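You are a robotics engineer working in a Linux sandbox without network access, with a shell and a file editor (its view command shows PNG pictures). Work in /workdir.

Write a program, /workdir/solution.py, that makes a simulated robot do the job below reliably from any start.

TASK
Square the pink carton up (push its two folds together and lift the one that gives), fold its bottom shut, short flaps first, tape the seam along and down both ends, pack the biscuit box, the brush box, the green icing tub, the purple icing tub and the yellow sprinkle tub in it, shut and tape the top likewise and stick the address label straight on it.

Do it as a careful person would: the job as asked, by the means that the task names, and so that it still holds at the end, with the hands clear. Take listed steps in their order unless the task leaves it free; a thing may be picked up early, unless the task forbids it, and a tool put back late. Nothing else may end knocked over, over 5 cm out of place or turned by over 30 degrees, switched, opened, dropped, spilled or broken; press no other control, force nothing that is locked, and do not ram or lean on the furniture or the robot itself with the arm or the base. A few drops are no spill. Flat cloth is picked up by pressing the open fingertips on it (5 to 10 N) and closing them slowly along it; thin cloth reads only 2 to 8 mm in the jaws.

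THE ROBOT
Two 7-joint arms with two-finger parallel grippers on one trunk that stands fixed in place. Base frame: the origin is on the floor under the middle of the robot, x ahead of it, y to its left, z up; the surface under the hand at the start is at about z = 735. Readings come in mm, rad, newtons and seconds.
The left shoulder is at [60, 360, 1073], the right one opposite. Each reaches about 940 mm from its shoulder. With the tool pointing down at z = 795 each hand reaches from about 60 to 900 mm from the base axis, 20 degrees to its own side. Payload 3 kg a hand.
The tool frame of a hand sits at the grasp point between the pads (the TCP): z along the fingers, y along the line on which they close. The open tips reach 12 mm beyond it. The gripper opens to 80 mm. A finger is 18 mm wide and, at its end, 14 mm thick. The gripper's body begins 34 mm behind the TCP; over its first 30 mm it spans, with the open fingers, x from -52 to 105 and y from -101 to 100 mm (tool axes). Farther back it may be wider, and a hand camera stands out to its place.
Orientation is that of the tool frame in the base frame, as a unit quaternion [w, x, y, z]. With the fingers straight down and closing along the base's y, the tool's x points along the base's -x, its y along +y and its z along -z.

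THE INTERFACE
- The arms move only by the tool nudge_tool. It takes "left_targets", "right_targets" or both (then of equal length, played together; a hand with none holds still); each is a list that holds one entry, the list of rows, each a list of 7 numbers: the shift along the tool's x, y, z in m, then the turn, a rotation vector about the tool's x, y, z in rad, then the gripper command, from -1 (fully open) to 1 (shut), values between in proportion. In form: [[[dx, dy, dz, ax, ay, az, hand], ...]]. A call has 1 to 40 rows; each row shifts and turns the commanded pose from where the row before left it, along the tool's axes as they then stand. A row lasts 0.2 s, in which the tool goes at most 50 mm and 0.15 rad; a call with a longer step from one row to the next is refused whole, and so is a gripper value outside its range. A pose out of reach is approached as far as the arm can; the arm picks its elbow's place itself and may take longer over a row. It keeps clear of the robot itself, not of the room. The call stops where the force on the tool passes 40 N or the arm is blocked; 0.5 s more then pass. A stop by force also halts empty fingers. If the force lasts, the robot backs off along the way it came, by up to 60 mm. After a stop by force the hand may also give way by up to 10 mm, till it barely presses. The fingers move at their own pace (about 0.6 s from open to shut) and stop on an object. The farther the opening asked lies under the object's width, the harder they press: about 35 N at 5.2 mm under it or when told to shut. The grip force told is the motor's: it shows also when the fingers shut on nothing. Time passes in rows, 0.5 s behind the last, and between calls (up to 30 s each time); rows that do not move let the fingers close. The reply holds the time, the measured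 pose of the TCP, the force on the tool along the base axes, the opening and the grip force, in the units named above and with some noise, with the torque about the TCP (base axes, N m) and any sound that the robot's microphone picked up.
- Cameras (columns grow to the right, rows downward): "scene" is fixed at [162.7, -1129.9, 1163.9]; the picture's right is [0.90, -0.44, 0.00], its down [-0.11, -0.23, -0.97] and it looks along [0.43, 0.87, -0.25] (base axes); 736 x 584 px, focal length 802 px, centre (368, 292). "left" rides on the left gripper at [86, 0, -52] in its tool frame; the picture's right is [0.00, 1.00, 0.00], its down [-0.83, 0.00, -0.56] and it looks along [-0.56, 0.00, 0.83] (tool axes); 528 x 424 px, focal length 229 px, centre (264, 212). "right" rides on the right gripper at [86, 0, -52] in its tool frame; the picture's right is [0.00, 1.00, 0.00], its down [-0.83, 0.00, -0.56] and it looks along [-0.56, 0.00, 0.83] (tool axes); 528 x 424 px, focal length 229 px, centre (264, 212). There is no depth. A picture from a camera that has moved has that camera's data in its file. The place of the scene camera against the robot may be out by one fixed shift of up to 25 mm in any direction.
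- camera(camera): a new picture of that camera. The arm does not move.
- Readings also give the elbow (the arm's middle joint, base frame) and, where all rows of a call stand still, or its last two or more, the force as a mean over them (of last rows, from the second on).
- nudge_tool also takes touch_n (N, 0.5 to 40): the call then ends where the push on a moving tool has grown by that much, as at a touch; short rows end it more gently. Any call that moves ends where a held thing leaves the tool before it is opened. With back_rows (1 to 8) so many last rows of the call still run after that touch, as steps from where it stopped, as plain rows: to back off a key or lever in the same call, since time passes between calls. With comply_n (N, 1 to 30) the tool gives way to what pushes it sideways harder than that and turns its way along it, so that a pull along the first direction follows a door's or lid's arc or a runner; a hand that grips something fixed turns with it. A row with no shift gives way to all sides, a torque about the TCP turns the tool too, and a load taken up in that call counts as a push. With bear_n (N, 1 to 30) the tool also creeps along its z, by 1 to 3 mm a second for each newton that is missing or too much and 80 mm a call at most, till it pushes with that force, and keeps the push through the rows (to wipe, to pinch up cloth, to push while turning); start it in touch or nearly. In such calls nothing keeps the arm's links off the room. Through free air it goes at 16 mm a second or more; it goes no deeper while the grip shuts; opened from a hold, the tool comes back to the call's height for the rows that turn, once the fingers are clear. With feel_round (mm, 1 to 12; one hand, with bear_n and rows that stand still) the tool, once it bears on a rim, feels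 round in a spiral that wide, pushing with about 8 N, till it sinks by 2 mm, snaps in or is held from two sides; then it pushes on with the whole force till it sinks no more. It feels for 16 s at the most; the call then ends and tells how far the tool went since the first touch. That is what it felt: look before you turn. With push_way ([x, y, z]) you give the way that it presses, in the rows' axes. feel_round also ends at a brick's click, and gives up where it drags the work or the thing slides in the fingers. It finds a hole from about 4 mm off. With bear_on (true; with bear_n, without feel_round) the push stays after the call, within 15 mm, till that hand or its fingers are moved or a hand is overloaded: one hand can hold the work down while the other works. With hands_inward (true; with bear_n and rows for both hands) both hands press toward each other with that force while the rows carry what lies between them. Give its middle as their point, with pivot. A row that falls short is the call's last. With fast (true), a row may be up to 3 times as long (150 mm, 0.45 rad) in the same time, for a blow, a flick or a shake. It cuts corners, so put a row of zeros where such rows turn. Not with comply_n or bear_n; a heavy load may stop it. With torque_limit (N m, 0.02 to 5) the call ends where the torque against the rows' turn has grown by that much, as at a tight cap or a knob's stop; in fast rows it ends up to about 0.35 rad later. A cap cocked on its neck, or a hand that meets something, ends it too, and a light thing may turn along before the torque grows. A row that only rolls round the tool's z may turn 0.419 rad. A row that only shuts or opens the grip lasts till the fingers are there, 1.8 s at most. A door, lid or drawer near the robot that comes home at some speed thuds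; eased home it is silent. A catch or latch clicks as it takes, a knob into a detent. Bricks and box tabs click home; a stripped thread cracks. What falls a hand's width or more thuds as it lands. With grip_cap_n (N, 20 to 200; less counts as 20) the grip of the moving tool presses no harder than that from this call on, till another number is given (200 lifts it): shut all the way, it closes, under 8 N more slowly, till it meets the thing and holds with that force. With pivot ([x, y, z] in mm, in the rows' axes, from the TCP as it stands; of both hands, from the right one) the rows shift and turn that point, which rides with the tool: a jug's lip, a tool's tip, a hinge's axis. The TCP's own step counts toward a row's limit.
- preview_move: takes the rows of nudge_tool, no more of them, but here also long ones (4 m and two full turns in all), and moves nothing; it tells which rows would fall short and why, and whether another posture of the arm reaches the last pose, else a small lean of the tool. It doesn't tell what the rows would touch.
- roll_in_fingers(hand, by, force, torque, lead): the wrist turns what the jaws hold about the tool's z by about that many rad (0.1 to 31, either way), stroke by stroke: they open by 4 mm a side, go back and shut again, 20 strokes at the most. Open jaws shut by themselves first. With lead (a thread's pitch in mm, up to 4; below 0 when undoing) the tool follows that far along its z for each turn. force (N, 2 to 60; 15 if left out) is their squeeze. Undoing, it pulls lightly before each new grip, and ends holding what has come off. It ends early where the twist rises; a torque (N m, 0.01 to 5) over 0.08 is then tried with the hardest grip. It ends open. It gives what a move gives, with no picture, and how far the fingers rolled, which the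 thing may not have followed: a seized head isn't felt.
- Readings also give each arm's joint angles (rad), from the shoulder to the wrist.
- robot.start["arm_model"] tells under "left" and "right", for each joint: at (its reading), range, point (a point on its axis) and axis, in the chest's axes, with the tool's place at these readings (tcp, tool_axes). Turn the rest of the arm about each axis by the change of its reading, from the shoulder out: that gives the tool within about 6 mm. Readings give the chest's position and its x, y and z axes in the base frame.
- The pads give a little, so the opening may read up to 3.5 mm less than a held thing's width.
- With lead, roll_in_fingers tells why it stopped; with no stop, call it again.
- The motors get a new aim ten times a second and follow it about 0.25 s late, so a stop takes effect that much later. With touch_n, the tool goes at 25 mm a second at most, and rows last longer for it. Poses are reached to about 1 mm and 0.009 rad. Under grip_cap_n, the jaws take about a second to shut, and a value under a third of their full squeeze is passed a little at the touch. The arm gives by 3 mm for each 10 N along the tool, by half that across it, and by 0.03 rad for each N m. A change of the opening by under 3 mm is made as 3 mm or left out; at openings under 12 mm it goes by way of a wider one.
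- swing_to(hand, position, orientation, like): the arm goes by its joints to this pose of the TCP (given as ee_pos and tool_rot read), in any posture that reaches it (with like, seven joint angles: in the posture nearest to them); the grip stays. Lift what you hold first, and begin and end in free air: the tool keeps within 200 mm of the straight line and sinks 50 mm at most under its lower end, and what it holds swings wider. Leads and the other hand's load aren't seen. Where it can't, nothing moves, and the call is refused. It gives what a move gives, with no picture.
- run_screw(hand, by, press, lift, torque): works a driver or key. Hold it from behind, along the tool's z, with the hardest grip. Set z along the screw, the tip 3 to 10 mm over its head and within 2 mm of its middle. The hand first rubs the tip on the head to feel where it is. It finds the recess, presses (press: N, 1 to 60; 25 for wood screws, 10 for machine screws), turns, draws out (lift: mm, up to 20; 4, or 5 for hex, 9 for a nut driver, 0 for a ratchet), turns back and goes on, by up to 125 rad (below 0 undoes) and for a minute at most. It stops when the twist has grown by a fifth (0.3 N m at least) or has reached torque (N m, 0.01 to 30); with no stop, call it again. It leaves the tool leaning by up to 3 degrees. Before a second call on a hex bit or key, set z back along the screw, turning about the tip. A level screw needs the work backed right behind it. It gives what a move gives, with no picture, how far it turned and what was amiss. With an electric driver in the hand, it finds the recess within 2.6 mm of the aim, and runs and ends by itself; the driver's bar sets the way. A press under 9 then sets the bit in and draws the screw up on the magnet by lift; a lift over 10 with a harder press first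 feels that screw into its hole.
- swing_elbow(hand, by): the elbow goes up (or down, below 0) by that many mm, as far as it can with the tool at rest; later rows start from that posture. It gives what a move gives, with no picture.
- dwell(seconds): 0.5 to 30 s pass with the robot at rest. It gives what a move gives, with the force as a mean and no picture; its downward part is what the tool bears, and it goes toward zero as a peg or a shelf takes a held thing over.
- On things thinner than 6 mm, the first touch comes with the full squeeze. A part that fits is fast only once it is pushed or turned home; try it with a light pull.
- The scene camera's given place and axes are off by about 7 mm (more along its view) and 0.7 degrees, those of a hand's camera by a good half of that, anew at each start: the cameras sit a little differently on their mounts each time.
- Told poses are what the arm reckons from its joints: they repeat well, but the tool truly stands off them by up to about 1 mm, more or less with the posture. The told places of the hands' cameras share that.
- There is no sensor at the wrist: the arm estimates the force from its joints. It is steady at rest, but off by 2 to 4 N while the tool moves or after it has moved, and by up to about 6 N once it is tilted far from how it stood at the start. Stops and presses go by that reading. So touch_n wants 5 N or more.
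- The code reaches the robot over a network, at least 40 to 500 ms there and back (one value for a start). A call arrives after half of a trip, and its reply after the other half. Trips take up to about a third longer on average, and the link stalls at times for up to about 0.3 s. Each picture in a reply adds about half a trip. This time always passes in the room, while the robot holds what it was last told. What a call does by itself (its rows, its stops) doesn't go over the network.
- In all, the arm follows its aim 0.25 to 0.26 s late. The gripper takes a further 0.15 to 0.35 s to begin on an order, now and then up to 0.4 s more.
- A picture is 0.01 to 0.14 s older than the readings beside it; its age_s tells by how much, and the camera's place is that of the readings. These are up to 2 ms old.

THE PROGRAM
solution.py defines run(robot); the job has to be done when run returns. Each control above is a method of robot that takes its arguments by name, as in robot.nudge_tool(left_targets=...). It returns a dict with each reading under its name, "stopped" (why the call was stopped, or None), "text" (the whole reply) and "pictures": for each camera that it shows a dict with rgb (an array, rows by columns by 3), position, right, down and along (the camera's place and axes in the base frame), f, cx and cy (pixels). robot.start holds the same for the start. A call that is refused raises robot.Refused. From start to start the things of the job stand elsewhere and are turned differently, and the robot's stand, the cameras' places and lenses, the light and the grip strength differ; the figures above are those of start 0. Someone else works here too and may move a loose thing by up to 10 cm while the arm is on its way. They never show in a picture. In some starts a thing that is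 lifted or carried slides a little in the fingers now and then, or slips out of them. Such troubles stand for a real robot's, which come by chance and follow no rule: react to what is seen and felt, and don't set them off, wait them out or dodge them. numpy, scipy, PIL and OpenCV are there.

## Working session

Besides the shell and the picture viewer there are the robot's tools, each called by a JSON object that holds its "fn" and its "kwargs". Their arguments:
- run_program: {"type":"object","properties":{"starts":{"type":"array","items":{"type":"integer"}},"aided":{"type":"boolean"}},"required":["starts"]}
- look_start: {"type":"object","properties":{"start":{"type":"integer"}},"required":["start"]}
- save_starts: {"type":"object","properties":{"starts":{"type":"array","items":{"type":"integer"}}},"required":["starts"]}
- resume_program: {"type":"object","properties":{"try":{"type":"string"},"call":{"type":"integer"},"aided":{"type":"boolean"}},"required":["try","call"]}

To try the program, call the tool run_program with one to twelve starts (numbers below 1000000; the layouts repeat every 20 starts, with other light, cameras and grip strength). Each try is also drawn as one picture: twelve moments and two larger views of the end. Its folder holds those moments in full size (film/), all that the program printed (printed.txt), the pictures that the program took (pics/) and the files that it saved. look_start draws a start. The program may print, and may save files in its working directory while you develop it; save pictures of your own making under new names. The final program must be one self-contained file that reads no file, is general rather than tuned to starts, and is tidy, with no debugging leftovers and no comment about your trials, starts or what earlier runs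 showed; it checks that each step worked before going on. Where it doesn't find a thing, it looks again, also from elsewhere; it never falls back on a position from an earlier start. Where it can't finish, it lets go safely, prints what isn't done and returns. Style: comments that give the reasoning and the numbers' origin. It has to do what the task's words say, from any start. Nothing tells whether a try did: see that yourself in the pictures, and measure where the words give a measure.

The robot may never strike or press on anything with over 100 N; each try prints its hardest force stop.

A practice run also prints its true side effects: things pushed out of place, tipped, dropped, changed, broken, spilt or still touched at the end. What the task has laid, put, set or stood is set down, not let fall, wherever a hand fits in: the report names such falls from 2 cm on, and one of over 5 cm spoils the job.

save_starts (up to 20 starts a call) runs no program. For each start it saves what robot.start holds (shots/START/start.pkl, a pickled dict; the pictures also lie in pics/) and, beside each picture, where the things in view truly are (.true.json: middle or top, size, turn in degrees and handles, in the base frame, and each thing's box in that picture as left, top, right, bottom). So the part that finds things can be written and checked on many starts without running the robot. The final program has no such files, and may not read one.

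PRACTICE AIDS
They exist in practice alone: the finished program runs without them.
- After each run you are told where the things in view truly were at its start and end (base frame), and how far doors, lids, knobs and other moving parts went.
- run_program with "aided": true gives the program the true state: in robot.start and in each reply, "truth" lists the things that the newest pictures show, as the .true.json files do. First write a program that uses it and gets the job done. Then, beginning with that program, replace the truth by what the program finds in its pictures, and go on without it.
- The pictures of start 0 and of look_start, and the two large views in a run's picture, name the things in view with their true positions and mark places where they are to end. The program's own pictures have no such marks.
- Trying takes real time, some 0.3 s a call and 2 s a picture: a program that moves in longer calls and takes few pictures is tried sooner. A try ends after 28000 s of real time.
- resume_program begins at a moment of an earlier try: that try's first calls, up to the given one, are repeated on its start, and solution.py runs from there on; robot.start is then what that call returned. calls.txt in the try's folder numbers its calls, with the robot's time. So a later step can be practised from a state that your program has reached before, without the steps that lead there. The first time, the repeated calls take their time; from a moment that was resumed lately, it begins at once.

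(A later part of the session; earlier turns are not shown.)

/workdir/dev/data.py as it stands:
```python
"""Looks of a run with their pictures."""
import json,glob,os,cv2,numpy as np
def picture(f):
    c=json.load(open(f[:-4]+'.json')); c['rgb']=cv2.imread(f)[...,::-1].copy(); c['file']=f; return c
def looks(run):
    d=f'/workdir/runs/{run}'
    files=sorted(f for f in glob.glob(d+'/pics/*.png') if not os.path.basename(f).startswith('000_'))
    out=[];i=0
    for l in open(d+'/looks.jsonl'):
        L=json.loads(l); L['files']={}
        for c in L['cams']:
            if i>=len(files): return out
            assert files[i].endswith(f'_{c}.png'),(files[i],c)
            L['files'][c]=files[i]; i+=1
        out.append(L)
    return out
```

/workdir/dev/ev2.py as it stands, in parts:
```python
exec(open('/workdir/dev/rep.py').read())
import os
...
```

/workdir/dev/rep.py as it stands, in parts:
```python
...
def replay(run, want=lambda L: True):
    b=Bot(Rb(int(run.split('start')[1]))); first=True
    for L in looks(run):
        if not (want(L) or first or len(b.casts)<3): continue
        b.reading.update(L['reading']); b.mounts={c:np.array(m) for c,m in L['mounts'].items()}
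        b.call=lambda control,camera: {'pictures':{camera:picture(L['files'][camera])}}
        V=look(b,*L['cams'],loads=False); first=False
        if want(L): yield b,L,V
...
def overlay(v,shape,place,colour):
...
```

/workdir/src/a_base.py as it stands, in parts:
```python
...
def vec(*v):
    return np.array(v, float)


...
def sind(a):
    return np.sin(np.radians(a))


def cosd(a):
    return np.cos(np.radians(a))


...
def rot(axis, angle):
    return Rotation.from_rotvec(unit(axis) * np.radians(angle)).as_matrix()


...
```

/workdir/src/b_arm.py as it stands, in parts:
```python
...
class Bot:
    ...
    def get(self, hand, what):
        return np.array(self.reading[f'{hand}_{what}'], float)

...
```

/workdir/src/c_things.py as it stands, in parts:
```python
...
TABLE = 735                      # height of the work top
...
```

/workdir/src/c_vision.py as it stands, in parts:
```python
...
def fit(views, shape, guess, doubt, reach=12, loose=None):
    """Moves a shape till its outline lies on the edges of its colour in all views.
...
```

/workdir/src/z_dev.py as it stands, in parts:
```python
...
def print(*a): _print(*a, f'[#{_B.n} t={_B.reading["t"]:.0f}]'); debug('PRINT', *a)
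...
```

```bash
cd /workdir; cat src/h_tape.py; cat src/z_dev.py; cat dev/esq2.py
```

```text
# ---------------------------------------------------------------- taping
# The gun's axes: origin in the middle of the handle, x toward the roller, y toward the blade's side.

GUN_GRIP, GUN_ROLLER, HANDLE_WIDTH = vec(55, 0, 0), vec(235.7, -30.1, 0), 22
GUN_TO_TOOL = rot(Y, -17) @ DOWN       # held near the roll, to spare the grip; the lean keeps the hand's body off it
GUN_BALLS = np.array([[*((vec(x, y, 0) - GUN_GRIP) @ GUN_TO_TOOL), r]
                      for x, y, r in ((-45, 0, 22), (-5, 0, 22), (133, 27, 58), (215, -15, 40))])
NEAR, TOP, FAR = 4, 10, 76             # how far the handle leads on the right end wall, the top and the left end wall


def gun_way(place):
    axes = rot(Z, place[2])
    pose = vec(*place[:2], TABLE + 29) + axes @ GUN_GRIP, axes @ GUN_TO_TOOL
    return [shifted(pose, Z * rise) for rise in (250, 120, 55, 0)]


def take_gun(b):
    b.ready({'right': gun_way(b.places['tape gun'])}, 50)
    way = close_in(b, 'right', 'tape gun', lambda place: gun_way(place)[1:])
    b.move('right', way[1], shifted(way[2], 30 * Z), step=15)
    if b.move('right', way[2], step=5, still=2, touch_n=10):
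        raise Trouble('the fingers meet something beside the handle')
    b.take('right', 'tape gun', HANDLE_WIDTH, GUN_BALLS)
    if b.gun_place is None:
        b.gun_place = b.places['tape gun']
    b.shift('right', 20 * Z, step=4)
    b.shift('right', 230 * Z, step=25)


def gun_slide(b):
    """How far the gun has slid between the pads, as `slid` takes it."""
    b.check_hold('right')
    _, place, grip = b.held['right']
    views, (p, R) = look(b, 'scene', 'left', loads=False), b.pose('right')

    def shape(slide, eye):
        q, Q = slid(grip, slide)
        return {colour: [(solid - q) @ Q @ R.T + p for solid in solids] for colour, solids in gun_shape(place, eye).items()}

    # Mostly it turns a little; but while it hangs down it may also drop a good way before the pads catch it again.
    back = -GUN_TO_TOOL[0, ::2]
    for guesses in ([vec(0, 0, turn) for turn in (0, 8, -8)], [vec(*(by * back), 0) for by in (25, 50, 75, 100)]):
        if (slide := best_fit(views, shape, guesses, vec(5, 3, 5), 0.2)) is not None:
            return slide
    return np.zeros(3)


def put_gun_back(b):
    place = b.gun_place
    b.park('left')
    b.ready({'right': gun_way(place)})
    slide = gun_slide(b)
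    way = [slid(pose, slide) for pose in gun_way(place)]
    b.move('right', way[1], shifted(way[3], 30 * Z), step=20)
    b.move('right', shifted(way[3], 2 * Z), step=3, still=2, touch_n=12)
    b.let_go('right', 50)
    note(b, 'tape gun', place)
    b.gun_place = None
    b.move('right', way[1], step=10)
    b.move('right', way[0])


def tidy_gun(b):
    """Fetches a gun that has been dropped back to its place, unless it has landed about there."""
    if b.gun_place is not None:
        here, there = (gun_way(place)[-1] for place in (b.places['tape gun'], b.gun_place))
        if steps_between(here, there, 25, 0.2) > 1:
            take_gun(b)
            put_gun_back(b)


def rolling(box, along, up, lean, pry=0):
    """The hand's pose with the roller's middle at this place from the top's middle; the handle leads by `lean`.

    With `pry` the hand is turned on by that much about its grip. The gun then twists in the jaws, which makes a
    soft spring: a straight push of the stiff arm would shove the light carton away.
    """
    x, y = -box.s * sind(lean) - Z * cosd(lean), Z * sind(lean) - box.s * cosd(lean)
    axes = np.column_stack([x, y, np.cross(x, y)])
    return box.top + box.s * along + Z * up + axes @ (GUN_GRIP - GUN_ROLLER), axes @ rot(Z, -pry) @ GUN_TO_TOOL


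def taping_balls(box):
    """The hand and the gun where they come lowest, at the left end wall."""
    way = [rolling(box, *place) for place in ((115, -50, FAR), (117, -48, 55), (160, -48, 45))]
    return np.vstack([hand_balls(way, HANDLE_WIDTH), *(np.c_[p + GUN_BALLS[:, :3] @ R.T, GUN_BALLS[:, 3]] for p, R in way)])


class Strip:
    """One strip of tape: up the right end wall, along the seam and down the left end wall.

    The roller's radius is 13 mm, so it touches the top at up = 13 and the end walls at along = 121.
    Tape is heard to rip off the roll once it sticks, and to snap when the blade cuts it.
    """

    COURSE = ((-170, 130, 0), (-150, -50, NEAR), (-118, -50, NEAR, 6), (-118, -10, NEAR, 16), (-118, 20, NEAR),
              (-95, 20, TOP), (10, 13, TOP), (100, 13, TOP), (98, 15, FAR), (125, 0, FAR), (115, -50, FAR),
              (117, -48, 36), (160, -48, 45), (160, 45, 35))           # in the rough, for choosing postures
    CLEAR = (-190, 130, 0)                                             # from here the arm can swing freely

    def __init__(self, b):
        self.b, self.slide, self.place = b, np.zeros(3), vec(*self.COURSE[0], 0)

    def course(self, start=0, stop=None):
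        return [slid(rolling(self.b.box, *place), self.slide) for place in self.COURSE[start:stop]]

    def go(self, *places, **how):
        """Moves through the places (along, up, lean, pry), turning about the roller on the way."""
        self.b.check_hold('right')
        way = []
        for place in places:
            place, last = np.r_[place, 0][:4], self.place
            n = int(np.abs(place - last)[2:].max() / 4) + 1
            way += [slid(rolling(self.b.box, *(last + (place - last) * k / n)), self.slide) for k in range(1, n + 1)]
            self.place = place
        self.b.move('right', *way, **how)

    def press(self, along, up, most):
        """Presses the roller on in steps of 1.5 mm till the tape takes, or till the push has grown by 14 N."""
        self.b.heard.clear()
        before = self.b.get('right', 'contact_force')
        for _ in range(int(most / 1.5)):
            self.go(self.place + 1.5 * vec(along, up, 0, 0), step=1.5, still=2)
            if self.b.heard['rip'] or np.linalg.norm(self.b.get('right', 'contact_force') - before) > 14:
                break

    def hold_flaps(self):
        """The left fingers straddle the seam and press both flaps down, with some 10 N, then lean out of the gun's way.

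        Steep flaps stand as far apart as the fingers. So the hand comes down rolled and off the middle, to get
        the near finger behind its flap first, and then swerves to do the same for the far one.
        """
        def way_for(box):
            off = max(51 - FLAP * sind(min(box.flaps['far'], box.flaps['near']) - 2), 0)
            return [tip_pose(box.top + 82 * box.s + across * box.f + up * Z, rot(box.s, roll) @ leaning(box.s, lean), 1)
                    for across, up, roll, lean in ((0, 173, 0, 10), (-off, 100, -18, 10), (-off, 66, -18, 10),
                                                   (off, 55, -18, 10), (off / 2, 38, 0, 10), (0, 23, 0, 10),
                                                   (0, -5, 0, 10), (0, -7, 0, 30), (0, -7, 0, 58))]

        b = self.b
        b.ready({'left': way_for(b.box) + way_for(b.box)[-1:] * 6, 'right': self.course(0, 1) * 9 + self.course(1, 7)},
                80, stay=('right',))
        box = see_carton(b, 'scene', 'left')
        way = way_for(box)
        b.move('left', way[1])
        b.move('left', *way[2:7], step=5, turn=0.08, still=2)
        b.move('left', *way[7:], turn=0.08)
        # A flap that is missed still stands, and shows from the side against the hand; or it has pushed the carton off.
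        box.flaps.update(far=90, near=90)
        views, above = look(b, 'scene', 'left'), box.top + grid(np.arange(10, 81, 10), (-45, 45), 35) @ rot(Z, box.yaw).T
        # The card's saturation is 0.3; the white hand takes on up to half of that from it.
        standing = sample(views[0].mask('pink') * views[0].hsv[..., 1], views[0].project(above)[0]).mean(1).max() > 0.22
        if standing or find_carton(b, views) and np.linalg.norm(b.box.rim - box.rim) > 15:
            b.box.flaps.update(far=40, near=40)
            b.move('left', *way[7:5:-1], way[1], step=10, turn=0.08)
            raise Trouble('a flap has slipped past the fingers')
        b.box = box                                        # the look from above was the finer one
        b.jaws('left', 56)

    def up_right_wall(self):
        self.go((-170, 130, 0), (-150, -50, NEAR), step=20)
        self.slide = gun_slide(self.b)
        self.go((-150, -50, NEAR), (-126, -50, NEAR), step=5, still=3)
        for pry in (1, 2, 3, 4, 6):
            self.go((-121, -50, NEAR, pry), step=3, turn=0.03, still=2)
        for up, pry in ((-40, 7), (-30, 8), (-20, 8.5), (-10, 9)):
            self.go((-121, up, NEAR, pry), step=3, still=2)
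        self.go((-123, -10, NEAR), (-126, -8, NEAR), (-124, 20, NEAR), step=4, turn=0.08, still=3)

    def along_seam(self):
        b = self.b
        find_carton(b, look(b, 'scene', 'left'))           # the roller may have pushed it along
        self.go((-96, 20, TOP), step=4, turn=0.08, still=3)
        self.press(0, -1, 21)
        level = self.place[1] - 1
        for along in (-70, -40, 10):
            self.go((along, level, TOP), step=5, still=3)
        b.shift('left', 30 * Z + 20 * b.box.s, step=5)     # by now the tape holds the flaps down
        b.shift('left', 100 * Z + 150 * b.box.s + 100 * X, step=30)
        b.park('left')
        for along in (50, 100):
            self.go((along, level, TOP), step=5, still=3)
        self.go((100, 22, TOP), (98, 24, FAR), step=14, still=3)

    def bear(self):
        """The left hand bears on the far flap, so that the roller has something to press against. Returns its way off."""
        b, box = self.b, self.b.box
        lean = np.interp(box.rim[0], (500, 570), (20, 7))              # far out, the arm cannot lean the hand so much
        bearing = tip_pose(box.top + 62 * box.f - 10 * box.s - 10 * Z, leaning(rot(Z, 20) @ box.f, lean), 1)
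        way = [shifted(bearing, 110 * Z + 40 * box.f), shifted(bearing, 25 * Z), bearing]
        try:
            b.ready({'left': way + [bearing] * 4 + way[:1],
                     'right': self.course(8, 9) * 3 + self.course(9, 13) + self.course(12, 13)}, 80, stay=('right',))
        except Trouble:                                    # a strip half laid is better ended without that help
            return []
        b.move('left', way[1], step=15)
        b.move('left', bearing, step=3, still=2)
        return way[:1]

    def down_left_wall(self):
        b = self.b
        find_carton(b, look(b, 'scene', 'left'))
        way_off = self.bear()
        find_carton(b, look(b, 'scene', 'left'))
        self.go((120, 22, FAR), (130, 6, FAR), (130, -7, FAR), step=3, still=3)
        self.press(-1, 0, 24)
        wall = self.place[0]
        for up in (-18, -28, -38, -48):
            self.go((self.place[0] - 0.5, up, FAR), step=3, still=3)
        self.cut(wall - 3)
        self.go((135, -48, 45), (160, -48, 45), step=8, still=3)
        b.move('left', *way_off, step=15)
        b.park('left')
        self.go((160, 45, 35), (100, 80, 25), self.CLEAR, step=20)

    def cut(self, along):
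        """Rocks the gun back about its roller till the blade meets the tape."""
        self.b.heard.clear()
        for lean in (70, 60, 50, 45, 42, 39, 36, 33, 30, 27, 24):
            self.go((along, -48, lean), step=8, still=3)
            if self.b.heard['snap']:
                break

    def lay(self):
        b = self.b
        b.park('left')
        b.ready({'right': self.course()}, alone=True)
        try:
            self.hold_flaps()
            self.up_right_wall()
            self.along_seam()
            self.down_left_wall()
        except Trouble:
            b.withdraw()
            if b.held:
                b.park('left')
                b.move('right', rolling(b.box, *self.CLEAR), step=20)
            raise


def taped(b):
    """Whether tape is seen all along the seam and down both end walls. Glare may hide it from one of the cameras."""
    b.home()
    views = look(b)
    if not find_carton(b, views):
        raise Trouble('the carton is not seen')
    box, (scene, left, right) = b.box, views
    seam, down = box.top + np.arange(-100, 101, 5)[:, None] * box.s, box.top - np.arange(12, 40, 3)[:, None] * Z
    return all(max(view.share('orange', points)[1] for view in facing) > 0.7 for points, facing in
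               ((seam, views), (down - END * box.s, (scene, right)), (down + END * box.s, (left,))))


def seal(b):
    if b.held:
        put_gun_back(b)
        survey(b)
    if b.box.flaps['far'] > 85:
        if taped(b):
            return tidy_gun(b)
        b.box.flaps.update(far=60, near=60)                # without tape they may have come up again
        see_carton(b)
    shut(b)
    take_gun(b)
    Strip(b).lay()
    put_gun_back(b)
    if not taped(b):
        raise Trouble('the tape does not run along the seam and down both ends')


# ---- development only
import json, time, traceback
np.set_printoptions(precision=1, suppress=True, linewidth=200)
_LOG = open('log.txt', 'w'); _LOOKS = open('looks.jsonl', 'w')
def debug(*a):
    _LOG.write(' '.join(str(x) for x in a) + '\n'); _LOG.flush()
_print = print
def print(*a): _print(*a, f'[#{_B.n} t={_B.reading["t"]:.0f}]'); debug('PRINT', *a)
def _wrap(owner, name):
    def deco(new):
        old = owner[name] if isinstance(owner, dict) else getattr(owner, name)
        f = lambda *a, **k: new(old, *a, **k)
        owner.__setitem__(name, f) if isinstance(owner, dict) else setattr(owner, name, f)
    return deco
G = globals()
@_wrap(Bot, '__init__')
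def _(old, self, robot):
    global _B
    old(self, robot); self.truth = {}; self.n = 0; self.step = ''; _B = self
@_wrap(Bot, 'call')
def _(old, b, control, **kw):
    try: rep = old(b, control, **kw)
    except Trouble as e:
        debug('   >>', str(e)[:200]); raise
    b.n += 1
    for t in rep.get('truth') or []: b.truth[t['name']] = t
    if control != 'camera':
        hs = [h for h in HANDS if h + '_targets' in kw or kw.get('hand') == h]
        where = '<'.join(f.name for f in traceback.extract_stack()[::-1] if f.name not in ('_', '<lambda>', 'call', 'go', 'move', 'shift', 'run', 'carry_out', '<genexpr>', 'swing', 'leg'))
        debug(f"#{b.n} {b.reading['t']:.0f}s", '<'.join(where.split('<')[:2]), *(f"{h[0].upper()}{b.get(h,'ee_pos').round().astype(int)} F{b.get(h,'contact_force').round().astype(int)} w{b.get(h,'grip_width')}" for h in hs))
    for l in rep['text'].split('\n'):
        if not any(l.startswith(k) for k in ('t:', 'left_', 'right_', 'chest', 'left joints', 'right joints', 'taken', 'hardest press', 'stops so far')): debug('   >>', l[:300])
    return rep
@_wrap(Bot, 'route')
def _(old, b, hand, *a):
    gap, route = old(b, hand, *a)
    if gap < 12: debug('   route', hand, len(route), round(gap))
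    return gap, route
@_wrap(Bot, 'ready')
def _(old, b, ways, jaws=None, **k):
    s = b.score(ways, **k)
    if s < 0.12: debug('   ready score', round(s, 2))
    return old(b, ways, jaws, **k)
@_wrap(G, 'look')
def _(old, b, *cams, **k):
    b.truth = {}; V = old(b, *cams, **k)
    _LOOKS.write(json.dumps({'n': b.n, 'kind': traceback.extract_stack()[-3].name, 'step': b.step, 'cams': cams or CAMERAS, 'truth': b.truth, 'mounts': b.mounts,
                             'reading': {k: v for k, v in b.reading.items() if k.startswith(('left_', 'right_')) or k == 't'}}, default=lambda a: np.asarray(a).tolist()) + '\n'); _LOOKS.flush()
    return V
_FITS = []
@_wrap(G, 'fit')
def _(old, *a, **k):
    r = old(*a, **k); _FITS.append(f'{r[1]:.2f}/{r[2]}'); return r
def _fits():
    s = ' '.join(_FITS); _FITS.clear(); return s
def true_carton(T, standing):
    th = ([T[n]['now'] for n in T if n.endswith(('left wall', 'right wall'))] + [180 - T[n]['now'] for n in T if n.endswith('back wall')] + [np.nan])[0]
    if 'pink carton' not in T: return None
    c = T['pink carton']; a = vec(cosd(c['yaw']), sind(c['yaw']), 0)
    if not standing: return vec(*(vec(*c['centre']) - 105 * a)[:2], c['yaw'], th)
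    up = c['centre'][2] < 845; t0 = 90 if np.isnan(th) else th; n = np.cross(Z, a) * (-1 if up else 1)
    C = vec(*c['centre']) + n * (1.5 + 75 * sind(t0)) + a * 75 * cosd(t0); box = Box(C[0], C[1], c['yaw'], up, 0, [np.nan] * 4)
    for name, t in T.items():
        if name.endswith('top flap' if up else 'bottom flap'):
            d = vec(*t['pivot']) - box.rim
            box.flaps[('left' if d @ box.s > 0 else 'right') if abs(d @ box.s) > 50 else ('far' if d @ box.f > 0 else 'near')] = t['now']
    box.skew = (90 - th) * np.sign((a @ box.s) * (n @ box.f)); return box.numbers()
@_wrap(G, 'find_carton')
def _(old, b, views):
    ok = old(b, views); t = true_carton(b.truth, bool(b.box)); x = (b.box or b.tube).numbers() if ok else None
    e = None if t is None or x is None else x - t
    debug(f'   #{b.n} carton', x if x is None else x.round(), _fits(), *([] if e is None else ['err', e[:4], 'true', t[4:].round(), 'BAD' * bool(np.abs(e[:2]).max() > 3 and b.lessons)])); return ok
@_wrap(G, 'find')
def _(old, b, name, views):
    ok = old(b, name, views); t = b.truth.get({'tape gun': 'red tape gun', 'label': 'address label'}.get(name, name)); e = []
    if ok and t:
        e = b.places[name] - vec(*t.get('handles', [t['centre']])[0][:2], t['yaw'] + 90 * (name == 'label')); e[2] = wrap(e[2], 180) * (not name.endswith('tub')); e = ['err', e, 'BAD' * bool(np.abs(e).max() > (3 if len(views) < 3 else 5))]
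    debug(f'   #{b.n} find', name, b.places[name].round() if ok else None, _fits(), *e); return ok
@_wrap(G, 'gun_slide')
def _(old, b):
    hand = 'right'; s = old(b); name, place, grip = b.held[hand]; t = b.truth.get({'tape gun': 'red tape gun'}.get(name, name)); p, R = b.pose(hand); e = []
    if t: e = ['true', grip[1].T @ (vec(*place[:2], TABLE + (GOODS[name][2] / 2 if name in GOODS else 29)) - grip[0]) - R.T @ (vec(*t.get('handles', [t['centre']])[0]) - p)]
    debug(f'   #{b.n} held', name, s, _fits(), *e); return s
@_wrap(G, 'lies_inside')
def _(old, b, name, views):
    ok = old(b, name, views); t = b.truth.get(name); box = b.box
    debug(f'   #{b.n} inside', name, ok, *([vec((vec(*t['centre']) - box.rim) @ box.s, (vec(*t['centre']) - box.rim) @ box.f, t['centre'][2]).round(), 'tilt', t['tilt']] if t else [])); return ok
for _n in ('taped', 'label_on_top', 'work_place'):
    @_wrap(G, _n)
    def _(old, b, *a, _n=_n):
        r = old(b, *a); debug(f'   #{b.n}', _n, r.numbers()[:2] if isinstance(r, Box) else r, _fits())
        if _n == 'label_on_top' and r is not None: d = vec(*r[:2], 0) - b.box.foot(-TABLE); print('label at', vec(d @ b.box.s, d @ b.box.f, r[2] - b.box.yaw))
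        return r
@_wrap(G, 'learn_mounts')
def _(old, b, views):
    try: old(b, views)
    finally: debug('   mounts', b.mounts, _fits())
@_wrap(G, 'carry_out')
def _(old, b, words, step):
    b.step = words; debug('=====', words, b.n, b.reading['t'], 'cpu', round(time.process_time()))
    try: return old(b, words, step)
    except Exception:
        debug(traceback.format_exc()); raise

def probe(b):
    for _ in range(3):
        if not make_room(b, b.tube): break
    b.jaws('left', 50, still=0); b.jaws('right', 80, still=0)
    for bite in (5, 4, -1.5, 0, 1, 3.3, 2.3):
        b.ready(joined(square_ways(b.tube)))
        for stage in (1, 2):
            tube = see_carton(b)
            stages = square_ways(tube, bite)
            b.go(part(stages['down'], 1, stage + 1), **({'step': 5, 'touch_n': 10} if stage == 2 else {}))
        f0 = [b.get(h, 'contact_force') for h in HANDS]
        b.go(part(stages['raise'], 0, BEGUN), step=6, still=3)
        f = [b.get(h, 'contact_force') for h in HANDS]
        b.tube = Tube(*tube.fold[:2], tube.yaw, 33)
        ok = find_carton(b, look(b))
        t = [round(v['now']) for k, v in b.truth.items() if k.endswith(('left wall', 'right wall', 'back wall'))]
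        print('bite', bite, 'start', round(tube.theta, 1), 'F', vec(f[0] @ tube.u, f[1] @ tube.u), 'F0', vec(f0[0] @ tube.u, f0[1] @ tube.u), 'seen', ok, round(b.tube.theta, 1), 'true', t)
        b.go({h: way[BEGUN - 1::-1] + stages['down'][h][::-1] for h, way in stages['raise'].items()}, step=10)
        b.tube = tube
STEPS = (STEPS[0], ('probe', probe))
TRIES = 1
```

```bash
cd /workdir; for d in runs/0[6-9]*_start*; do n=$(grep -c "slipped out" $d/printed.txt 2>/dev/null); if [ "$n" != "0" ]; then grep "slipped out" $d/printed.txt | sed "s|^|$(basename $d): |"; fi; done | grep -i "gun" | cut -c1-150 | head -50; ls runs | cut -c1-3 | uniq -c | tail -32 | tr '\n' ';'
```

```text
075_start110: While taping the bottom: the tape gun has slipped out of the hand. [#120 t=223]
077_start127: While taping the bottom: the tape gun has slipped out of the hand. [#186 t=351]
078_start138: While taping the top: the tape gun has slipped out of the hand. [#428 t=840]
085_start300: While taping the top: the tape gun has slipped out of the hand.
085_start303: While taping the bottom: the tape gun has slipped out of the hand.
085_start303: While taping the top: the tape gun has slipped out of the hand.
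085_start305: While taping the top: the tape gun has slipped out of the hand.
088_start314: While taping the bottom: the tape gun has slipped out of the hand. [#131 t=238]
088_start319: While taping the top: the tape gun has slipped out of the hand. [#529 t=948]
      1 053;      1 054;      1 055;      1 056;     12 057;      1 058;      1 059;      1 060;      1 061;      1 062;      1 063;      1 064;      4 065;      6 066;      1 067;      1 068;      2 069;      2 070;      2 071;      2 072;      2 073;     10 074;     12 075;     10 076;     12 077;     12 078;      1 079;     12 084;     12 085;      1 086;      4 087;     12 088;
```

```bash
cd /workdir; for d in runs/0[6-9]*_start*; do grep "slipped out" $d/printed.txt 2>/dev/null | sed "s|^|$(basename $d): |"; done | grep -vi "gun" | cut -c1-150 | head -70
```

```text
075_start108: While packing the purple icing tub: the purple icing tub has slipped out of the hand. [#284 t=623]
075_start108: While packing the purple icing tub: the purple icing tub has slipped out of the hand. [#302 t=662]
075_start116: While packing the purple icing tub: the purple icing tub has slipped out of the hand. [#270 t=575]
075_start117: While packing the purple icing tub: the purple icing tub has slipped out of the hand. [#316 t=691]
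075_start117: While packing the biscuit box: the biscuit box has slipped out of the hand. [#430 t=910]
075_start117: While packing the biscuit box: the biscuit box has slipped out of the hand. [#451 t=953]
084_start140: While packing the purple icing tub: the purple icing tub has slipped out of the hand. [#276 t=522]
084_start140: While packing the yellow sprinkle tub: the yellow sprinkle tub has slipped out of the hand. [#324 t=595]
084_start143: While packing the purple icing tub: the purple icing tub has slipped out of the hand. [#315 t=580]
084_start153: While packing the purple icing tub: the purple icing tub has slipped out of the hand. [#268 t=514]
084_start154: While packing the biscuit box: the biscuit box has slipped out of the hand. [#389 t=691]
084_start154: While packing the brush box: the brush box has slipped out of the hand. [#441 t=765]
085_start303: While packing the yellow sprinkle tub: the yellow sprinkle tub has slipped out of the hand.
085_start303: While packing the yellow sprinkle tub: the yellow sprinkle tub has slipped out of the hand.
085_start310: While packing the green icing tub: the green icing tub has slipped out of the hand.
085_start310: While packing the purple icing tub: the purple icing tub has slipped out of the hand.
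088_start315: While packing the purple icing tub: the purple icing tub has slipped out of the hand. [#304 t=632]
088_start315: While packing the yellow sprinkle tub: the yellow sprinkle tub has slipped out of the hand. [#346 t=710]
088_start317: While packing the yellow sprinkle tub: the yellow sprinkle tub has slipped out of the hand. [#324 t=569]
088_start317: While packing the yellow sprinkle tub: the yellow sprinkle tub has slipped out of the hand. [#346 t=598]
088_start317: While packing the yellow sprinkle tub: the yellow sprinkle tub has slipped out of the hand. [#368 t=629]
088_start319: While packing the yellow sprinkle tub: the yellow sprinkle tub has slipped out of the hand. [#322 t=580]
088_start321: While packing the purple icing tub: the purple icing tub has slipped out of the hand. [#309 t=566]
```

```bash
cd /workdir; for r in 075_start110 077_start127 078_start138 088_start314 088_start319; do echo "== $r"; grep -n -B5 "tape gun has slipped" runs/$r/log.txt | cut -c1-170 | head -8; done; for r in 085_start300 085_start303 085_start305; do echo "== $r"; cat runs/$r/printed.txt | head; grep -n -i "left the\|held thing" runs/$r/calls.txt | cut -c1-200 | head -4; done; head -3 runs/085_start303/calls.txt | cut -c1-300
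```

```text
== 075_start110
114-PRINT While taping the bottom: stopped (right hand): the held thing left the tool; the commanded pose is now the measured one.
115-   ready score 0.1
116-#118 218s ready<rest L[ 580  420 1200] F[0 1 1] w79.6
117-#119 221s ready<put_gun_back R[ 552 -390 1014] F[0 0 0] w0.0
118-#120 223s jaws<let_go R[ 552 -390 1014] F[0 0 0] w49.9
119:PRINT While taping the bottom: the tape gun has slipped out of the hand.
== 077_start127
182-   ready score 0.1
183-#182 335s ready<rest L[ 580  420 1200] F[ 1  0 -1] w80.0
184-#183 342s down_left_wall<lay R[ 490 -275 1222] F[ 0  1 -6] w22.0
185-#184 348s ready<put_gun_back R[ 496 -398 1014] F[ 1 -1 -5] w22.0
186-   #186 held tape gun [ 2.7 -2.5 -0.4] 0.48/43 0.48/43 0.48/43 true [-2.1  0.4  1.9]
187:   >> the tape gun has slipped out of the hand
188:PRINT While taping the bottom: the tape gun has slipped out of the hand.
== 078_start138
438-   #424 find tape gun [ 475. -399.    6.] 0.85/131 err [ 2.  -1.5  0. ] 
439-#425 831s take_gun<seal R[ 529 -393  795] F[ 0 -1  0] w49.9
440-#426 834s take_gun<seal R[ 529 -394  764] F[1 0 1] w49.9
441-#427 836s jaws<take R[ 529 -394  764] F[1 0 1] w22.0
442-#428 838s take_gun<seal R[ 529 -394  785] F[ 0  0 -4] w22.0
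443:   >> the tape gun has slipped out of the hand
444:PRINT While taping the top: the tape gun has slipped out of the hand.
== 088_start314
113-   #127 find tape gun [ 367. -422.   10.] 0.84/130 err [ 2.2 -2.9  0.2] 
114-#128 230s take_gun<seal R[ 422 -413  793] F[-1 -1  0] w50.0
115-#129 232s take_gun<seal R[ 422 -413  763] F[0 1 2] w50.0
116-#130 234s jaws<take R[ 422 -413  763] F[0 1 2] w22.0
117-#131 236s take_gun<seal R[ 421 -413  783] F[ 0  0 -4] w22.0
118:   >> the tape gun has slipped out of the hand
119:PRINT While taping the bottom: the tape gun has slipped out of the hand.
== 088_start319
519-   ready score 0.1
520-#525 934s travel<ready L[ 580  420 1200] F[ 1 -1 -1] w79.9
521-#526 941s down_left_wall<lay R[ 431 -264 1148] F[-2  3 -3] w22.0
522-#527 946s travel<ready R[ 540 -292 1014] F[-2  0 -1] w22.0
523-   #529 held tape gun [-1.2  2.  -1.3] 0.81/26 true [-1.8 -0.9  1.5]
524:   >> the tape gun has slipped out of the hand
525:PRINT While taping the top: the tape gun has slipped out of the hand.
== 085_start300
While taping the top: the tape gun has slipped out of the hand.
The carton is packed, taped and labelled.
== 085_start303
While taping the bottom: the tape gun has slipped out of the hand.
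While packing the yellow sprinkle tub: the yellow sprinkle tub has slipped out of the hand.
While packing the yellow sprinkle tub: the yellow sprinkle tub has slipped out of the hand.
While taping the top: the tape gun has slipped out of the hand.
While taping the top: the tape gun is not seen.
While taping the top: the tape gun is not seen.
While taping the top: the tape gun is not seen.
While taping the top: the tape gun is not seen.
While taping the top: the tape gun is not seen.
Not done: taping the top, sticking the label on.
== 085_start305
While taping the top: the tape gun has slipped out of the hand.
The carton is packed, taped and labelled.
1 1.4 s swing_to
2 3.0 s swing_to
3 3.0 s camera
```

```bash
cd /workdir; grep -n "purple" runs/088_start321/log.txt | cut -c1-160 | head -30; ls runs/088_start321/pics | tr '\n' ' ' | cut -c1-2000 | tail -c 900; cat dev/rep.py; cat dev/mont.py
```

```text
11:   #13 find purple icing tub [402. 298.   1.] 0.74/111 0.73/113 err [-2.   1.2  0. ] 
279:===== packing the purple icing tub 297 545.2 cpu 28
283:   #301 find purple icing tub [403. 296.   1.] 1.00/38 err [-1.4 -0.8  0. ] 
285:   #303 find purple icing tub [403. 297.   1.] 0.79/30 err [-1.  -0.3  0. ] 
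287:   #305 find purple icing tub [403. 296.   1.] 0.93/39 err [-1.4 -0.6  0. ] 
292:   >> the purple icing tub has slipped out of the hand
293:PRINT While packing the purple icing tub: the purple icing tub has slipped out of the hand.
297:   #314 find purple icing tub None 0.24/18 0.31/23 0.00/0 0.47/18 0.61/23 0.24/9
305:   #318 find purple icing tub None 0.25/27 0.27/29 0.61/11 0.75/12 0.00/0 0.62/8 0.00/0 0.47/18 0.61/23 0.24/9
308:   #322 find purple icing tub None 0.37/55 0.38/57 0.00/0 0.78/31 0.80/32 0.78/31 0.61/11 0.75/12 0.00/0 0.62/8 0.00/0 0.47/18 0.61/23 0.24/9
311:   #326 find purple icing tub None 0.39/68 0.42/72 0.41/71 0.00/0 0.00/0 0.58/14 0.00/0 0.78/31 0.80/32 0.78/31 0.61/11 0.75/12 0.00/0 0.62/8 0.00/0 0.47/18
314:   #330 find purple icing tub None 0.34/83 0.33/80 0.34/83 0.34/11 0.36/12 0.47/18 0.47/18 0.00/0 0.00/0 0.58/14 0.00/0 0.78/31 0.80/32 0.78/31 0.61/11 0.75
317:   #334 inside purple icing tub False [352.  -9. 759.] tilt 88
323:   #339 find purple icing tub [439. 307.   1.] 0.50/19 0.50/19 err [-2.3  0.   0. ] 
324:PRINT While packing the purple icing tub: the purple icing tub has been moved.
329:   #344 find purple icing tub None 0.26/19 0.31/23 0.00/0 0.50/19 0.61/23 0.24/9
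337:   #348 find purple icing tub None 0.28/30 0.24/26 0.53/10 0.27/6 0.64/7 0.75/9 0.00/0 0.50/19 0.61/23 0.24/9
340:   #352 find purple icing tub None 0.40/58 0.40/59 0.40/58 0.00/0 0.78/31 0.80/32 0.75/30 0.53/10 0.27/6 0.64/7 0.75/9 0.00/0 0.50/19 0.61/23 0.24/9
343:   #356 find purple icing tub None 0.39/67 0.40/68 0.40/69 0.00/0 0.58/14 0.54/13 0.00/0 0.78/31 0.80/32 0.75/30 0.53/10 0.27/6 0.64/7 0.75/9 0.00/0 0.50/19
346:   #360 find purple icing tub None 0.36/88 0.35/84 0.38/12 0.36/12 0.55/21 0.50/19 0.00/0 0.58/14 0.54/13 0.00/0 0.78/31 0.80/32 0.75/30 0.53/10 0.27/6 0.64
351:   #364 find purple icing tub [439. 307.   0.] 0.53/20 0.58/22 err [-2.2 -0.   0. ] 
353:   #366 find purple icing tub [438. 307.   0.] 0.50/19 0.50/19 err [-3.3 -0.1  0. ] BAD
355:   #368 find purple icing tub [437. 305.   0.] 0.50/21 0.48/20 err [-4.  -1.5  0. ] BAD
360:PRINT While packing the purple icing tub: the purple icing tub is not between the fingers.
366:   #378 find purple icing tub None 0.26/19 0.27/20 0.00/0 0.50/19 0.53/20
374:   #382 find purple icing tub None 0.25/27 0.27/29 0.00/0 0.00/0 0.46/6 0.14/3 0.00/0 0.50/19 0.53/20
377:   #386 find purple icing tub None 0.39/57 0.39/57 0.38/56 0.00/0 0.78/31 0.80/32 0.33/13 0.00/0 0.00/0 0.46/6 0.14/3 0.00/0 0.50/19 0.53/20
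380:   #390 find purple icing tub None 0.40/68 0.40/68 0.40/69 0.00/0 0.46/11 0.38/9 0.00/0 0.78/31 0.80/32 0.33/13 0.00/0 0.00/0 0.46/6 0.14/3 0.00/0 0.50/19 0
383:   #394 find purple icing tub None 0.35/84 0.33/81 0.25/8 0.36/12 0.47/18 0.47/18 0.00/0 0.46/11 0.38/9 0.00/0 0.78/31 0.80/32 0.33/13 0.00/0 0.00/0 0.46/6 
388:   #398 find purple icing tub [439. 307.   0.] 0.53/20 0.53/20 err [-2.5 -0.1  0. ] 
g 098_right.json 098_right.png 102_scene.json 102_scene.png 103_left.json 103_left.png 104_right.json 104_right.png 115_scene.json 115_scene.png 116_left.json 116_left.png 117_right.json 117_right.png 128_scene.json 128_scene.png 129_left.json 129_left.png 130_right.json 130_right.png 134_right.json 134_right.png 136_right.json 136_right.png 156_scene.json 156_scene.png 157_left.json 157_left.png 161_scene.json 161_scene.png 162_left.json 162_left.png 165_scene.json 165_scene.png 166_left.json 166_left.png 179_scene.json 179_scene.png 180_left.json 180_left.png 199_scene.json 199_scene.png 200_left.json 200_left.png 205_scene.json 205_scene.png 206_left.json 206_left.png 240_scene.json 240_scene.png 241_left.json 241_left.png 249_scene.json 249_scene.png 250_left.json 250_left.png 251_right.json 251_right.png 255_scene.json 255_scene.png 256_left.json 256_left.png 257_right.json 257_rig
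"""Replays the looks of a run: views(run) yields (look record, views)."""
exec(open('/workdir/dev/world.py').read()); exec(open('/workdir/dev/data.py').read())
def replay(run, want=lambda L: True):
    b=Bot(Rb(int(run.split('start')[1]))); first=True
    for L in looks(run):
        if not (want(L) or first or len(b.casts)<3): continue
        b.reading.update(L['reading']); b.mounts={c:np.array(m) for c,m in L['mounts'].items()}
        b.call=lambda control,camera: {'pictures':{camera:picture(L['files'][camera])}}
        V=look(b,*L['cams'],loads=False); first=False
        if want(L): yield b,L,V
def tplace(L,name):
    t=L['truth'].get({'tape gun':'red tape gun','label':'address label'}.get(name,name))
    return None if not t else vec(*t.get('handles',[t['centre']])[0][:2],t['yaw']+90*(name=='label'))
def overlay(v,shape,place,colour):
    im=np.clip(v.rgb*150,0,255).astype(np.uint8)[...,::-1].copy(); m=v.mask(colour)
    im2=im.copy(); im2[m>0.5]=(0.5*im2[m>0.5]+(127,0,127)).astype(np.uint8); im2[v.clear<0.5]//=3
    if place is not None:
        for c,s in shape(place,v.eye).items():
            e,at=v.outline(s,3)
            for a in at: cv2.circle(im2,tuple(map(int,a)),1,(0,255,0),-1)
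    return np.hstack([im,im2])
import sys,cv2,numpy as np,glob,os
# usage: mont.py out cols scale files...
out,cols,sc=sys.argv[1],int(sys.argv[2]),float(sys.argv[3])
ims=[]
for f in sys.argv[4:]:
    crop=None
    if '@' in f:
        f,c=f.split('@'); crop=[int(x) for x in c.split(',')]
    im=cv2.imread(f)
    if crop: im=im[crop[1]:crop[3],crop[0]:crop[2]]
    im=cv2.resize(im,None,fx=sc,fy=sc,interpolation=cv2.INTER_CUBIC if sc>1 else cv2.INTER_AREA)
    cv2.putText(im,os.path.basename(f)[:-4],(3,14),0,0.5,(0,0,255),1); ims.append(im)
H=max(i.shape[0] for i in ims);W=max(i.shape[1] for i in ims)
rows=(len(ims)+cols-1)//cols
c=np.zeros((rows*H,cols*W,3),np.uint8)
for k,i in enumerate(ims): c[k//cols*H:k//cols*H+i.shape[0],k%cols*W:k%cols*W+i.shape[1]]=i
cv2.imwrite(out,c)
```

```bash
cd /workdir; cat > /tmp/l1.py <<'E'
import json,sys
for l in open('runs/088_start321/looks.jsonl'):
    L=json.loads(l)
    if L['n']>300 and 'purple icing tub' in L['truth']:
        t=L['truth']['purple icing tub']; print(L['n'],L['cams'],{k:v for k,v in t.items() if k!='name'})
E
python3 /tmp/l1.py | cut -c1-260 | sed -n '1,6p;20,24p'; cat dev/data.py dev/world.py | head -40; P=runs/088_start321/pics; ls $P | grep png | awk -F_ '$1>360' | tr '\n' ' '
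```

```text
301 ['right'] {'centre': [404.0, 297.0, 753.0], 'size': [48.0, 48.0, 36.0], 'yaw': -7.0, 'tilt': 0, 'foot_top_z': [735.0, 771.0]}
303 ['right'] {'centre': [404.0, 297.0, 753.0], 'size': [48.0, 48.0, 36.0], 'yaw': -7.0, 'tilt': 0, 'foot_top_z': [735.0, 771.0]}
305 ['right'] {'centre': [404.0, 297.0, 753.0], 'size': [48.0, 48.0, 36.0], 'yaw': -7.0, 'tilt': 0, 'foot_top_z': [735.0, 771.0]}
314 ['scene', 'left', 'right'] {'centre': [441.0, 307.0, 759.0], 'size': [48.0, 48.0, 36.0], 'yaw': -8.0, 'tilt': 88, 'foot_top_z': [727.0, 790.0]}
318 ['left', 'right'] {'centre': [441.0, 307.0, 759.0], 'size': [48.0, 48.0, 36.0], 'yaw': -8.0, 'tilt': 88, 'foot_top_z': [727.0, 790.0]}
322 ['left', 'right'] {'centre': [441.0, 307.0, 759.0], 'size': [48.0, 48.0, 36.0], 'yaw': -8.0, 'tilt': 88, 'foot_top_z': [727.0, 790.0]}
382 ['left', 'right'] {'centre': [442.0, 307.0, 759.0], 'size': [48.0, 48.0, 36.0], 'yaw': -8.0, 'tilt': 88, 'foot_top_z': [729.0, 789.0]}
386 ['left', 'right'] {'centre': [442.0, 307.0, 759.0], 'size': [48.0, 48.0, 36.0], 'yaw': -8.0, 'tilt': 88, 'foot_top_z': [729.0, 789.0]}
390 ['left', 'right'] {'centre': [442.0, 307.0, 759.0], 'size': [48.0, 48.0, 36.0], 'yaw': -8.0, 'tilt': 88, 'foot_top_z': [729.0, 789.0]}
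394 ['left', 'right'] {'centre': [442.0, 307.0, 759.0], 'size': [48.0, 48.0, 36.0], 'yaw': -8.0, 'tilt': 88, 'foot_top_z': [729.0, 789.0]}
398 ['right'] {'centre': [442.0, 307.0, 759.0], 'size': [48.0, 48.0, 36.0], 'yaw': -8.0, 'tilt': 88, 'foot_top_z': [729.0, 789.0]}
"""Looks of a run with their pictures."""
import json,glob,os,cv2,numpy as np
def picture(f):
    c=json.load(open(f[:-4]+'.json')); c['rgb']=cv2.imread(f)[...,::-1].copy(); c['file']=f; return c
def looks(run):
    d=f'/workdir/runs/{run}'
    files=sorted(f for f in glob.glob(d+'/pics/*.png') if not os.path.basename(f).startswith('000_'))
    out=[];i=0
    for l in open(d+'/looks.jsonl'):
        L=json.loads(l); L['files']={}
        for c in L['cams']:
            if i>=len(files): return out
            assert files[i].endswith(f'_{c}.png'),(files[i],c)
            L['files'][c]=files[i]; i+=1
        out.append(L)
    return out
import sys, glob, json, pickle, time
for f in sorted(glob.glob('/workdir/src/[a-y]_*.py')): exec(open(f).read())
np.set_printoptions(precision=1, suppress=True, linewidth=200)
def heading(v): return np.degrees(np.arctan2(v[1], v[0]))
class Rb:
    def __init__(s,i): s.start=pickle.load(open(f'/workdir/shots/{i%20}/start.pkl','rb'))
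def things(i):
    seen={}
    for f in sorted(glob.glob(f'/workdir/shots/{i}/pics/000_*.true.json')):
        for t in json.load(open(f))['things']: seen[t['name']]=t
    for d in sorted(glob.glob(f'/workdir/runs/*_start{i}/looks.jsonl')):
        for l in list(open(d))[:3]:
            l=json.loads(l)
            if l['n']<16:
                for n,t in l['truth'].items(): seen.setdefault(n,t)
    return seen
def true_tube(T):
    if 'pink carton' in T:
        c = T['pink carton']; u = vec(cosd(c['yaw']), sind(c['yaw']), 0); o = vec(*c['centre'])
    else:
        w = T['pink carton back wall']; v = vec(*w['axis']) * np.sign(w['axis'][0]); u = np.cross(v, Z); o = vec(*w['centre']) - u * 150
    return Tube(*(o - 105 * u)[:2], heading(u), 2)
def world(i):
    b=Bot(Rb(i)); T=things(i); b.missing=[]
363_left.png 364_right.png 367_left.png 368_right.png 374_right.png 377_scene.png 378_left.png 379_right.png 382_left.png 383_right.png 386_left.png 387_right.png 390_left.png 391_right.png 394_left.png 395_right.png 400_right.png 402_right.png 404_right.png 412_scene.png 413_left.png 414_right.png 417_left.png 418_right.png 421_left.png 422_right.png 425_left.png 426_right.png 429_left.png 430_right.png 434_right.png 436_right.png 441_scene.png 442_left.png 443_right.png 446_left.png 447_right.png 450_left.png 451_right.png 455_right.png 457_right.png 461_scene.png 462_left.png 463_right.png 466_left.png 467_right.png 470_left.png 471_right.png 474_left.png 475_right.png 478_left.png 479_right.png 483_right.png 485_right.png 
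```

```bash
cd /workdir; P=runs/088_start321/pics; python3 dev/mont.py /tmp/m.png 3 0.9 $P/374_right.png $P/402_right.png $P/404_right.png $P/378_left.png $P/386_left.png $P/305_right.png
```

```text
(no output)
```

View /tmp/m.png

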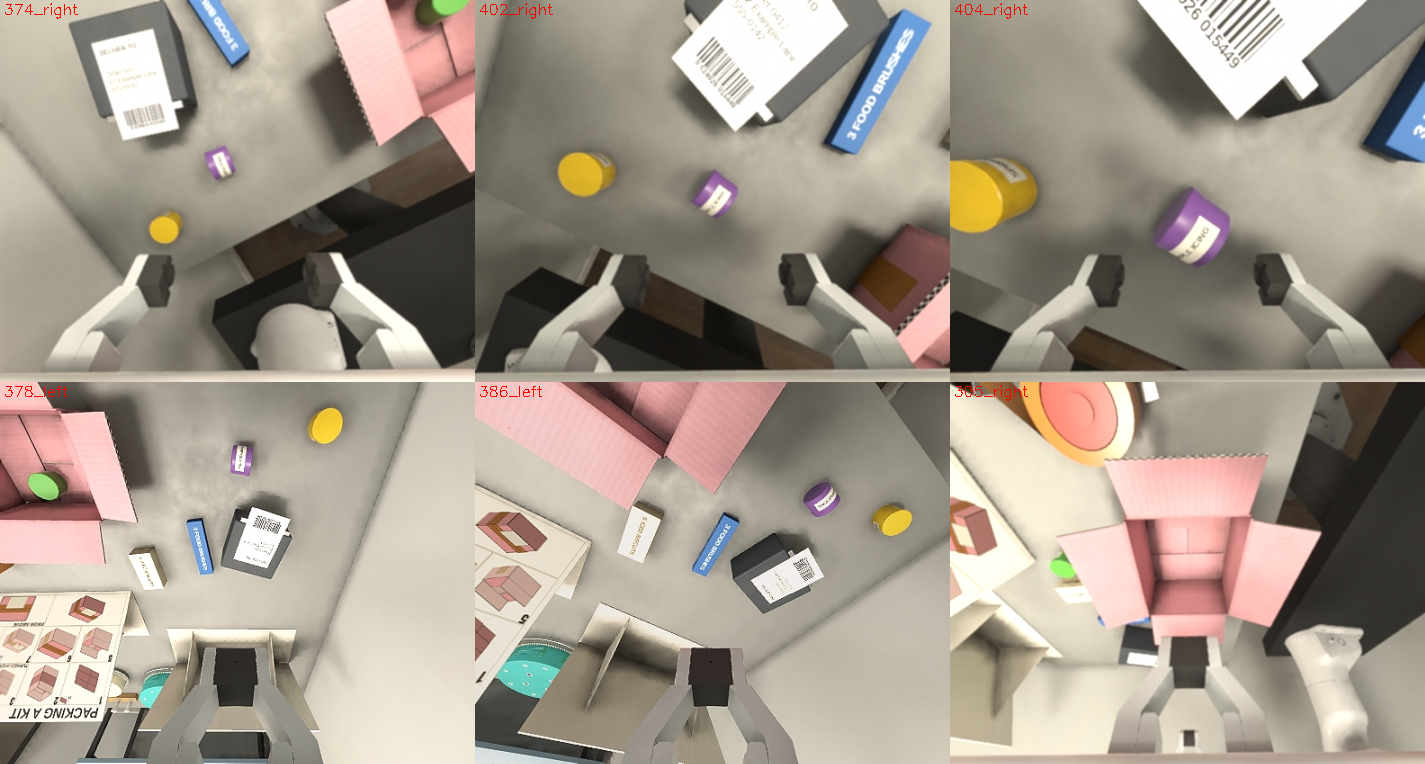

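```bash
cd /workdir; cat > /tmp/l2.py <<'E'
exec(open('/workdir/dev/rep.py').read())
Vs=[]
for b,L,V in replay('088_start321', lambda L: L['n']>380 and len(L['cams'])==1):
    v=V[0]; d=np.linalg.norm(v.eye-vec(442,307,759)); print(L['n'],d.round(), L['truth'].get('purple icing tub',{}).get('centre'))
    if d<230: Vs.append(v)
def shape(n,eye):
    x,y,yaw,r0,r1,r2,xl,h,z=n
    def body(prof): return np.array([(a,r*cosd(t),z+r*sind(t)) for a,r in prof for t in range(0,360,10)])@rot(Z,yaw).T+vec(x,y,TABLE)
    return {'purple':[body(((-h,r0),(xl,r1))),body(((xl,r2),(h,r2)))]}
for yaw in range(0,360,45):
    n,s,c=fit(Vs[:4],shape,vec(442,307,yaw,21,22,24,10,18,24),vec(10,10,30,2,2,2,2,2,0.5),20); print(yaw,n,round(s,2),c)
    if s>0.7: best=n
ims=[overlay(v,shape,best,'purple') for v in Vs[:2]]
cv2.imwrite('/tmp/m.png',np.vstack(ims))
E
python3 /tmp/l2.py
```

```text
398 337.0 [442.0, 307.0, 759.0]
400 239.0 [442.0, 307.0, 759.0]
418 338.0 [442.0, 307.0, 759.0]
420 240.0 [442.0, 307.0, 759.0]
446 337.0 [442.0, 307.0, 759.0]
448 239.0 [442.0, 307.0, 759.0]
0 [442. 307.   0.  21.  22.  24.  10.  18.  24.] 0 0
45 [442. 307.  45.  21.  22.  24.  10.  18.  24.] 0 0
90 [442. 307.  90.  21.  22.  24.  10.  18.  24.] 0 0
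135 [442. 307. 135.  21.  22.  24.  10.  18.  24.] 0 0
180 [442. 307. 180.  21.  22.  24.  10.  18.  24.] 0 0
225 [442. 307. 225.  21.  22.  24.  10.  18.  24.] 0 0
270 [442. 307. 270.  21.  22.  24.  10.  18.  24.] 0 0
315 [442. 307. 315.  21.  22.  24.  10.  18.  24.] 0 0Traceback (most recent call last):
  File "/tmp/l2.py", line 14, in <module>
    cv2.imwrite('/tmp/m.png',np.vstack(ims))
                             ~~~~~~~~~^^^^^
    return _nx.concatenate(arrs, 0, dtype=dtype, casting=casting)
           ~~~~~~~~~~~~~~~^^^^^^^^^^^^^^^^^^^^^^^^^^^^^^^^^^^^^^^
ValueError: need at least one array to concatenate
```

```bash
cd /workdir; cat > /tmp/l3.py <<'E'
exec(open('/workdir/dev/rep.py').read())
for L in looks('088_start321'):
    if 360<L['n']<425 and len(L['cams'])==1: print(L['n'],L['files'], np.round(picture(list(L['files'].values())[0])['position']))
E
python3 /tmp/l3.py; sed -n 350,360p runs/088_start321/log.txt | cut -c1-150; ls runs/088_start321/pics | wc -l
```

```text
364 {'right': '/workdir/runs/088_start321/pics/400_right.png'} [ 492.  339. 1092.]
366 {'right': '/workdir/runs/088_start321/pics/402_right.png'} [493. 338. 991.]
368 {'right': '/workdir/runs/088_start321/pics/404_right.png'} [492. 338. 896.]
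398 {'right': '/workdir/runs/088_start321/pics/434_right.png'} [ 491.  336. 1091.]
400 {'right': '/workdir/runs/088_start321/pics/436_right.png'} [494. 338. 990.]
418 {'right': '/workdir/runs/088_start321/pics/455_right.png'} [ 494.  342. 1091.]
420 {'right': '/workdir/runs/088_start321/pics/457_right.png'} [494. 337. 991.]
#363 648s close_in<fetch R[ 438  307 1012] F[1 0 1] w65.7
   #364 find purple icing tub [439. 307.   0.] 0.53/20 0.58/22 err [-2.2 -0.   0. ] 
#365 649s close_in<fetch R[438 307 913] F[2 1 2] w65.7
   #366 find purple icing tub [438. 307.   0.] 0.50/19 0.50/19 err [-3.3 -0.1  0. ] BAD
#367 651s close_in<fetch R[438 308 818] F[1 0 3] w65.7
   #368 find purple icing tub [437. 305.   0.] 0.50/21 0.48/20 err [-4.  -1.5  0. ] BAD
#369 652s fetch<pack R[438 306 818] F[1 0 3] w65.7
#370 655s fetch<pack R[437 307 772] F[3 1 3] w65.7
#371 657s jaws<take R[437 307 772] F[3 1 3] w53.3
#372 659s jaws<take R[437 307 772] F[3 1 3] w66.2
PRINT While packing the purple icing tub: the purple icing tub is not between the fingers.
330
```

```bash
cd /workdir; sed -i "s/L\['n'\]>380 and len/L['n']>360 and len/; s/if d<230: Vs.append(v)/if L['n'] in (366,368,400): Vs.append(v)/" /tmp/l2.py; python3 /tmp/l2.py | tail -8
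```

```text
0 [440.9 304.6  -7.9  20.8  22.   22.5  10.2  18.7  24. ] 0.6 90
45 [438.9 305.1  80.5  20.5  22.7  23.5  10.   16.9  24. ] 0.86 125
90 [439.6 305.3  83.   21.2  22.4  23.5  10.2  16.9  24. ] 0.91 137
135 [439.9 301.5 134.   21.   22.9  23.8   9.9  17.8  24. ] 0.19 26
180 [442.1 304.2 171.9  19.7  21.9  22.1  10.   18.1  24. ] 0.64 103
225 [442.5 308.2 226.1  20.9  24.   23.2  10.4  15.9  24. ] 0.3 47
270 [439.6 305.6 261.6  22.3  22.4  22.1  10.2  16.8  24. ] 0.87 134
315 [436.3 306.4 302.7  21.3  22.5  23.1  10.   18.6  24. ] 0.2 26
```

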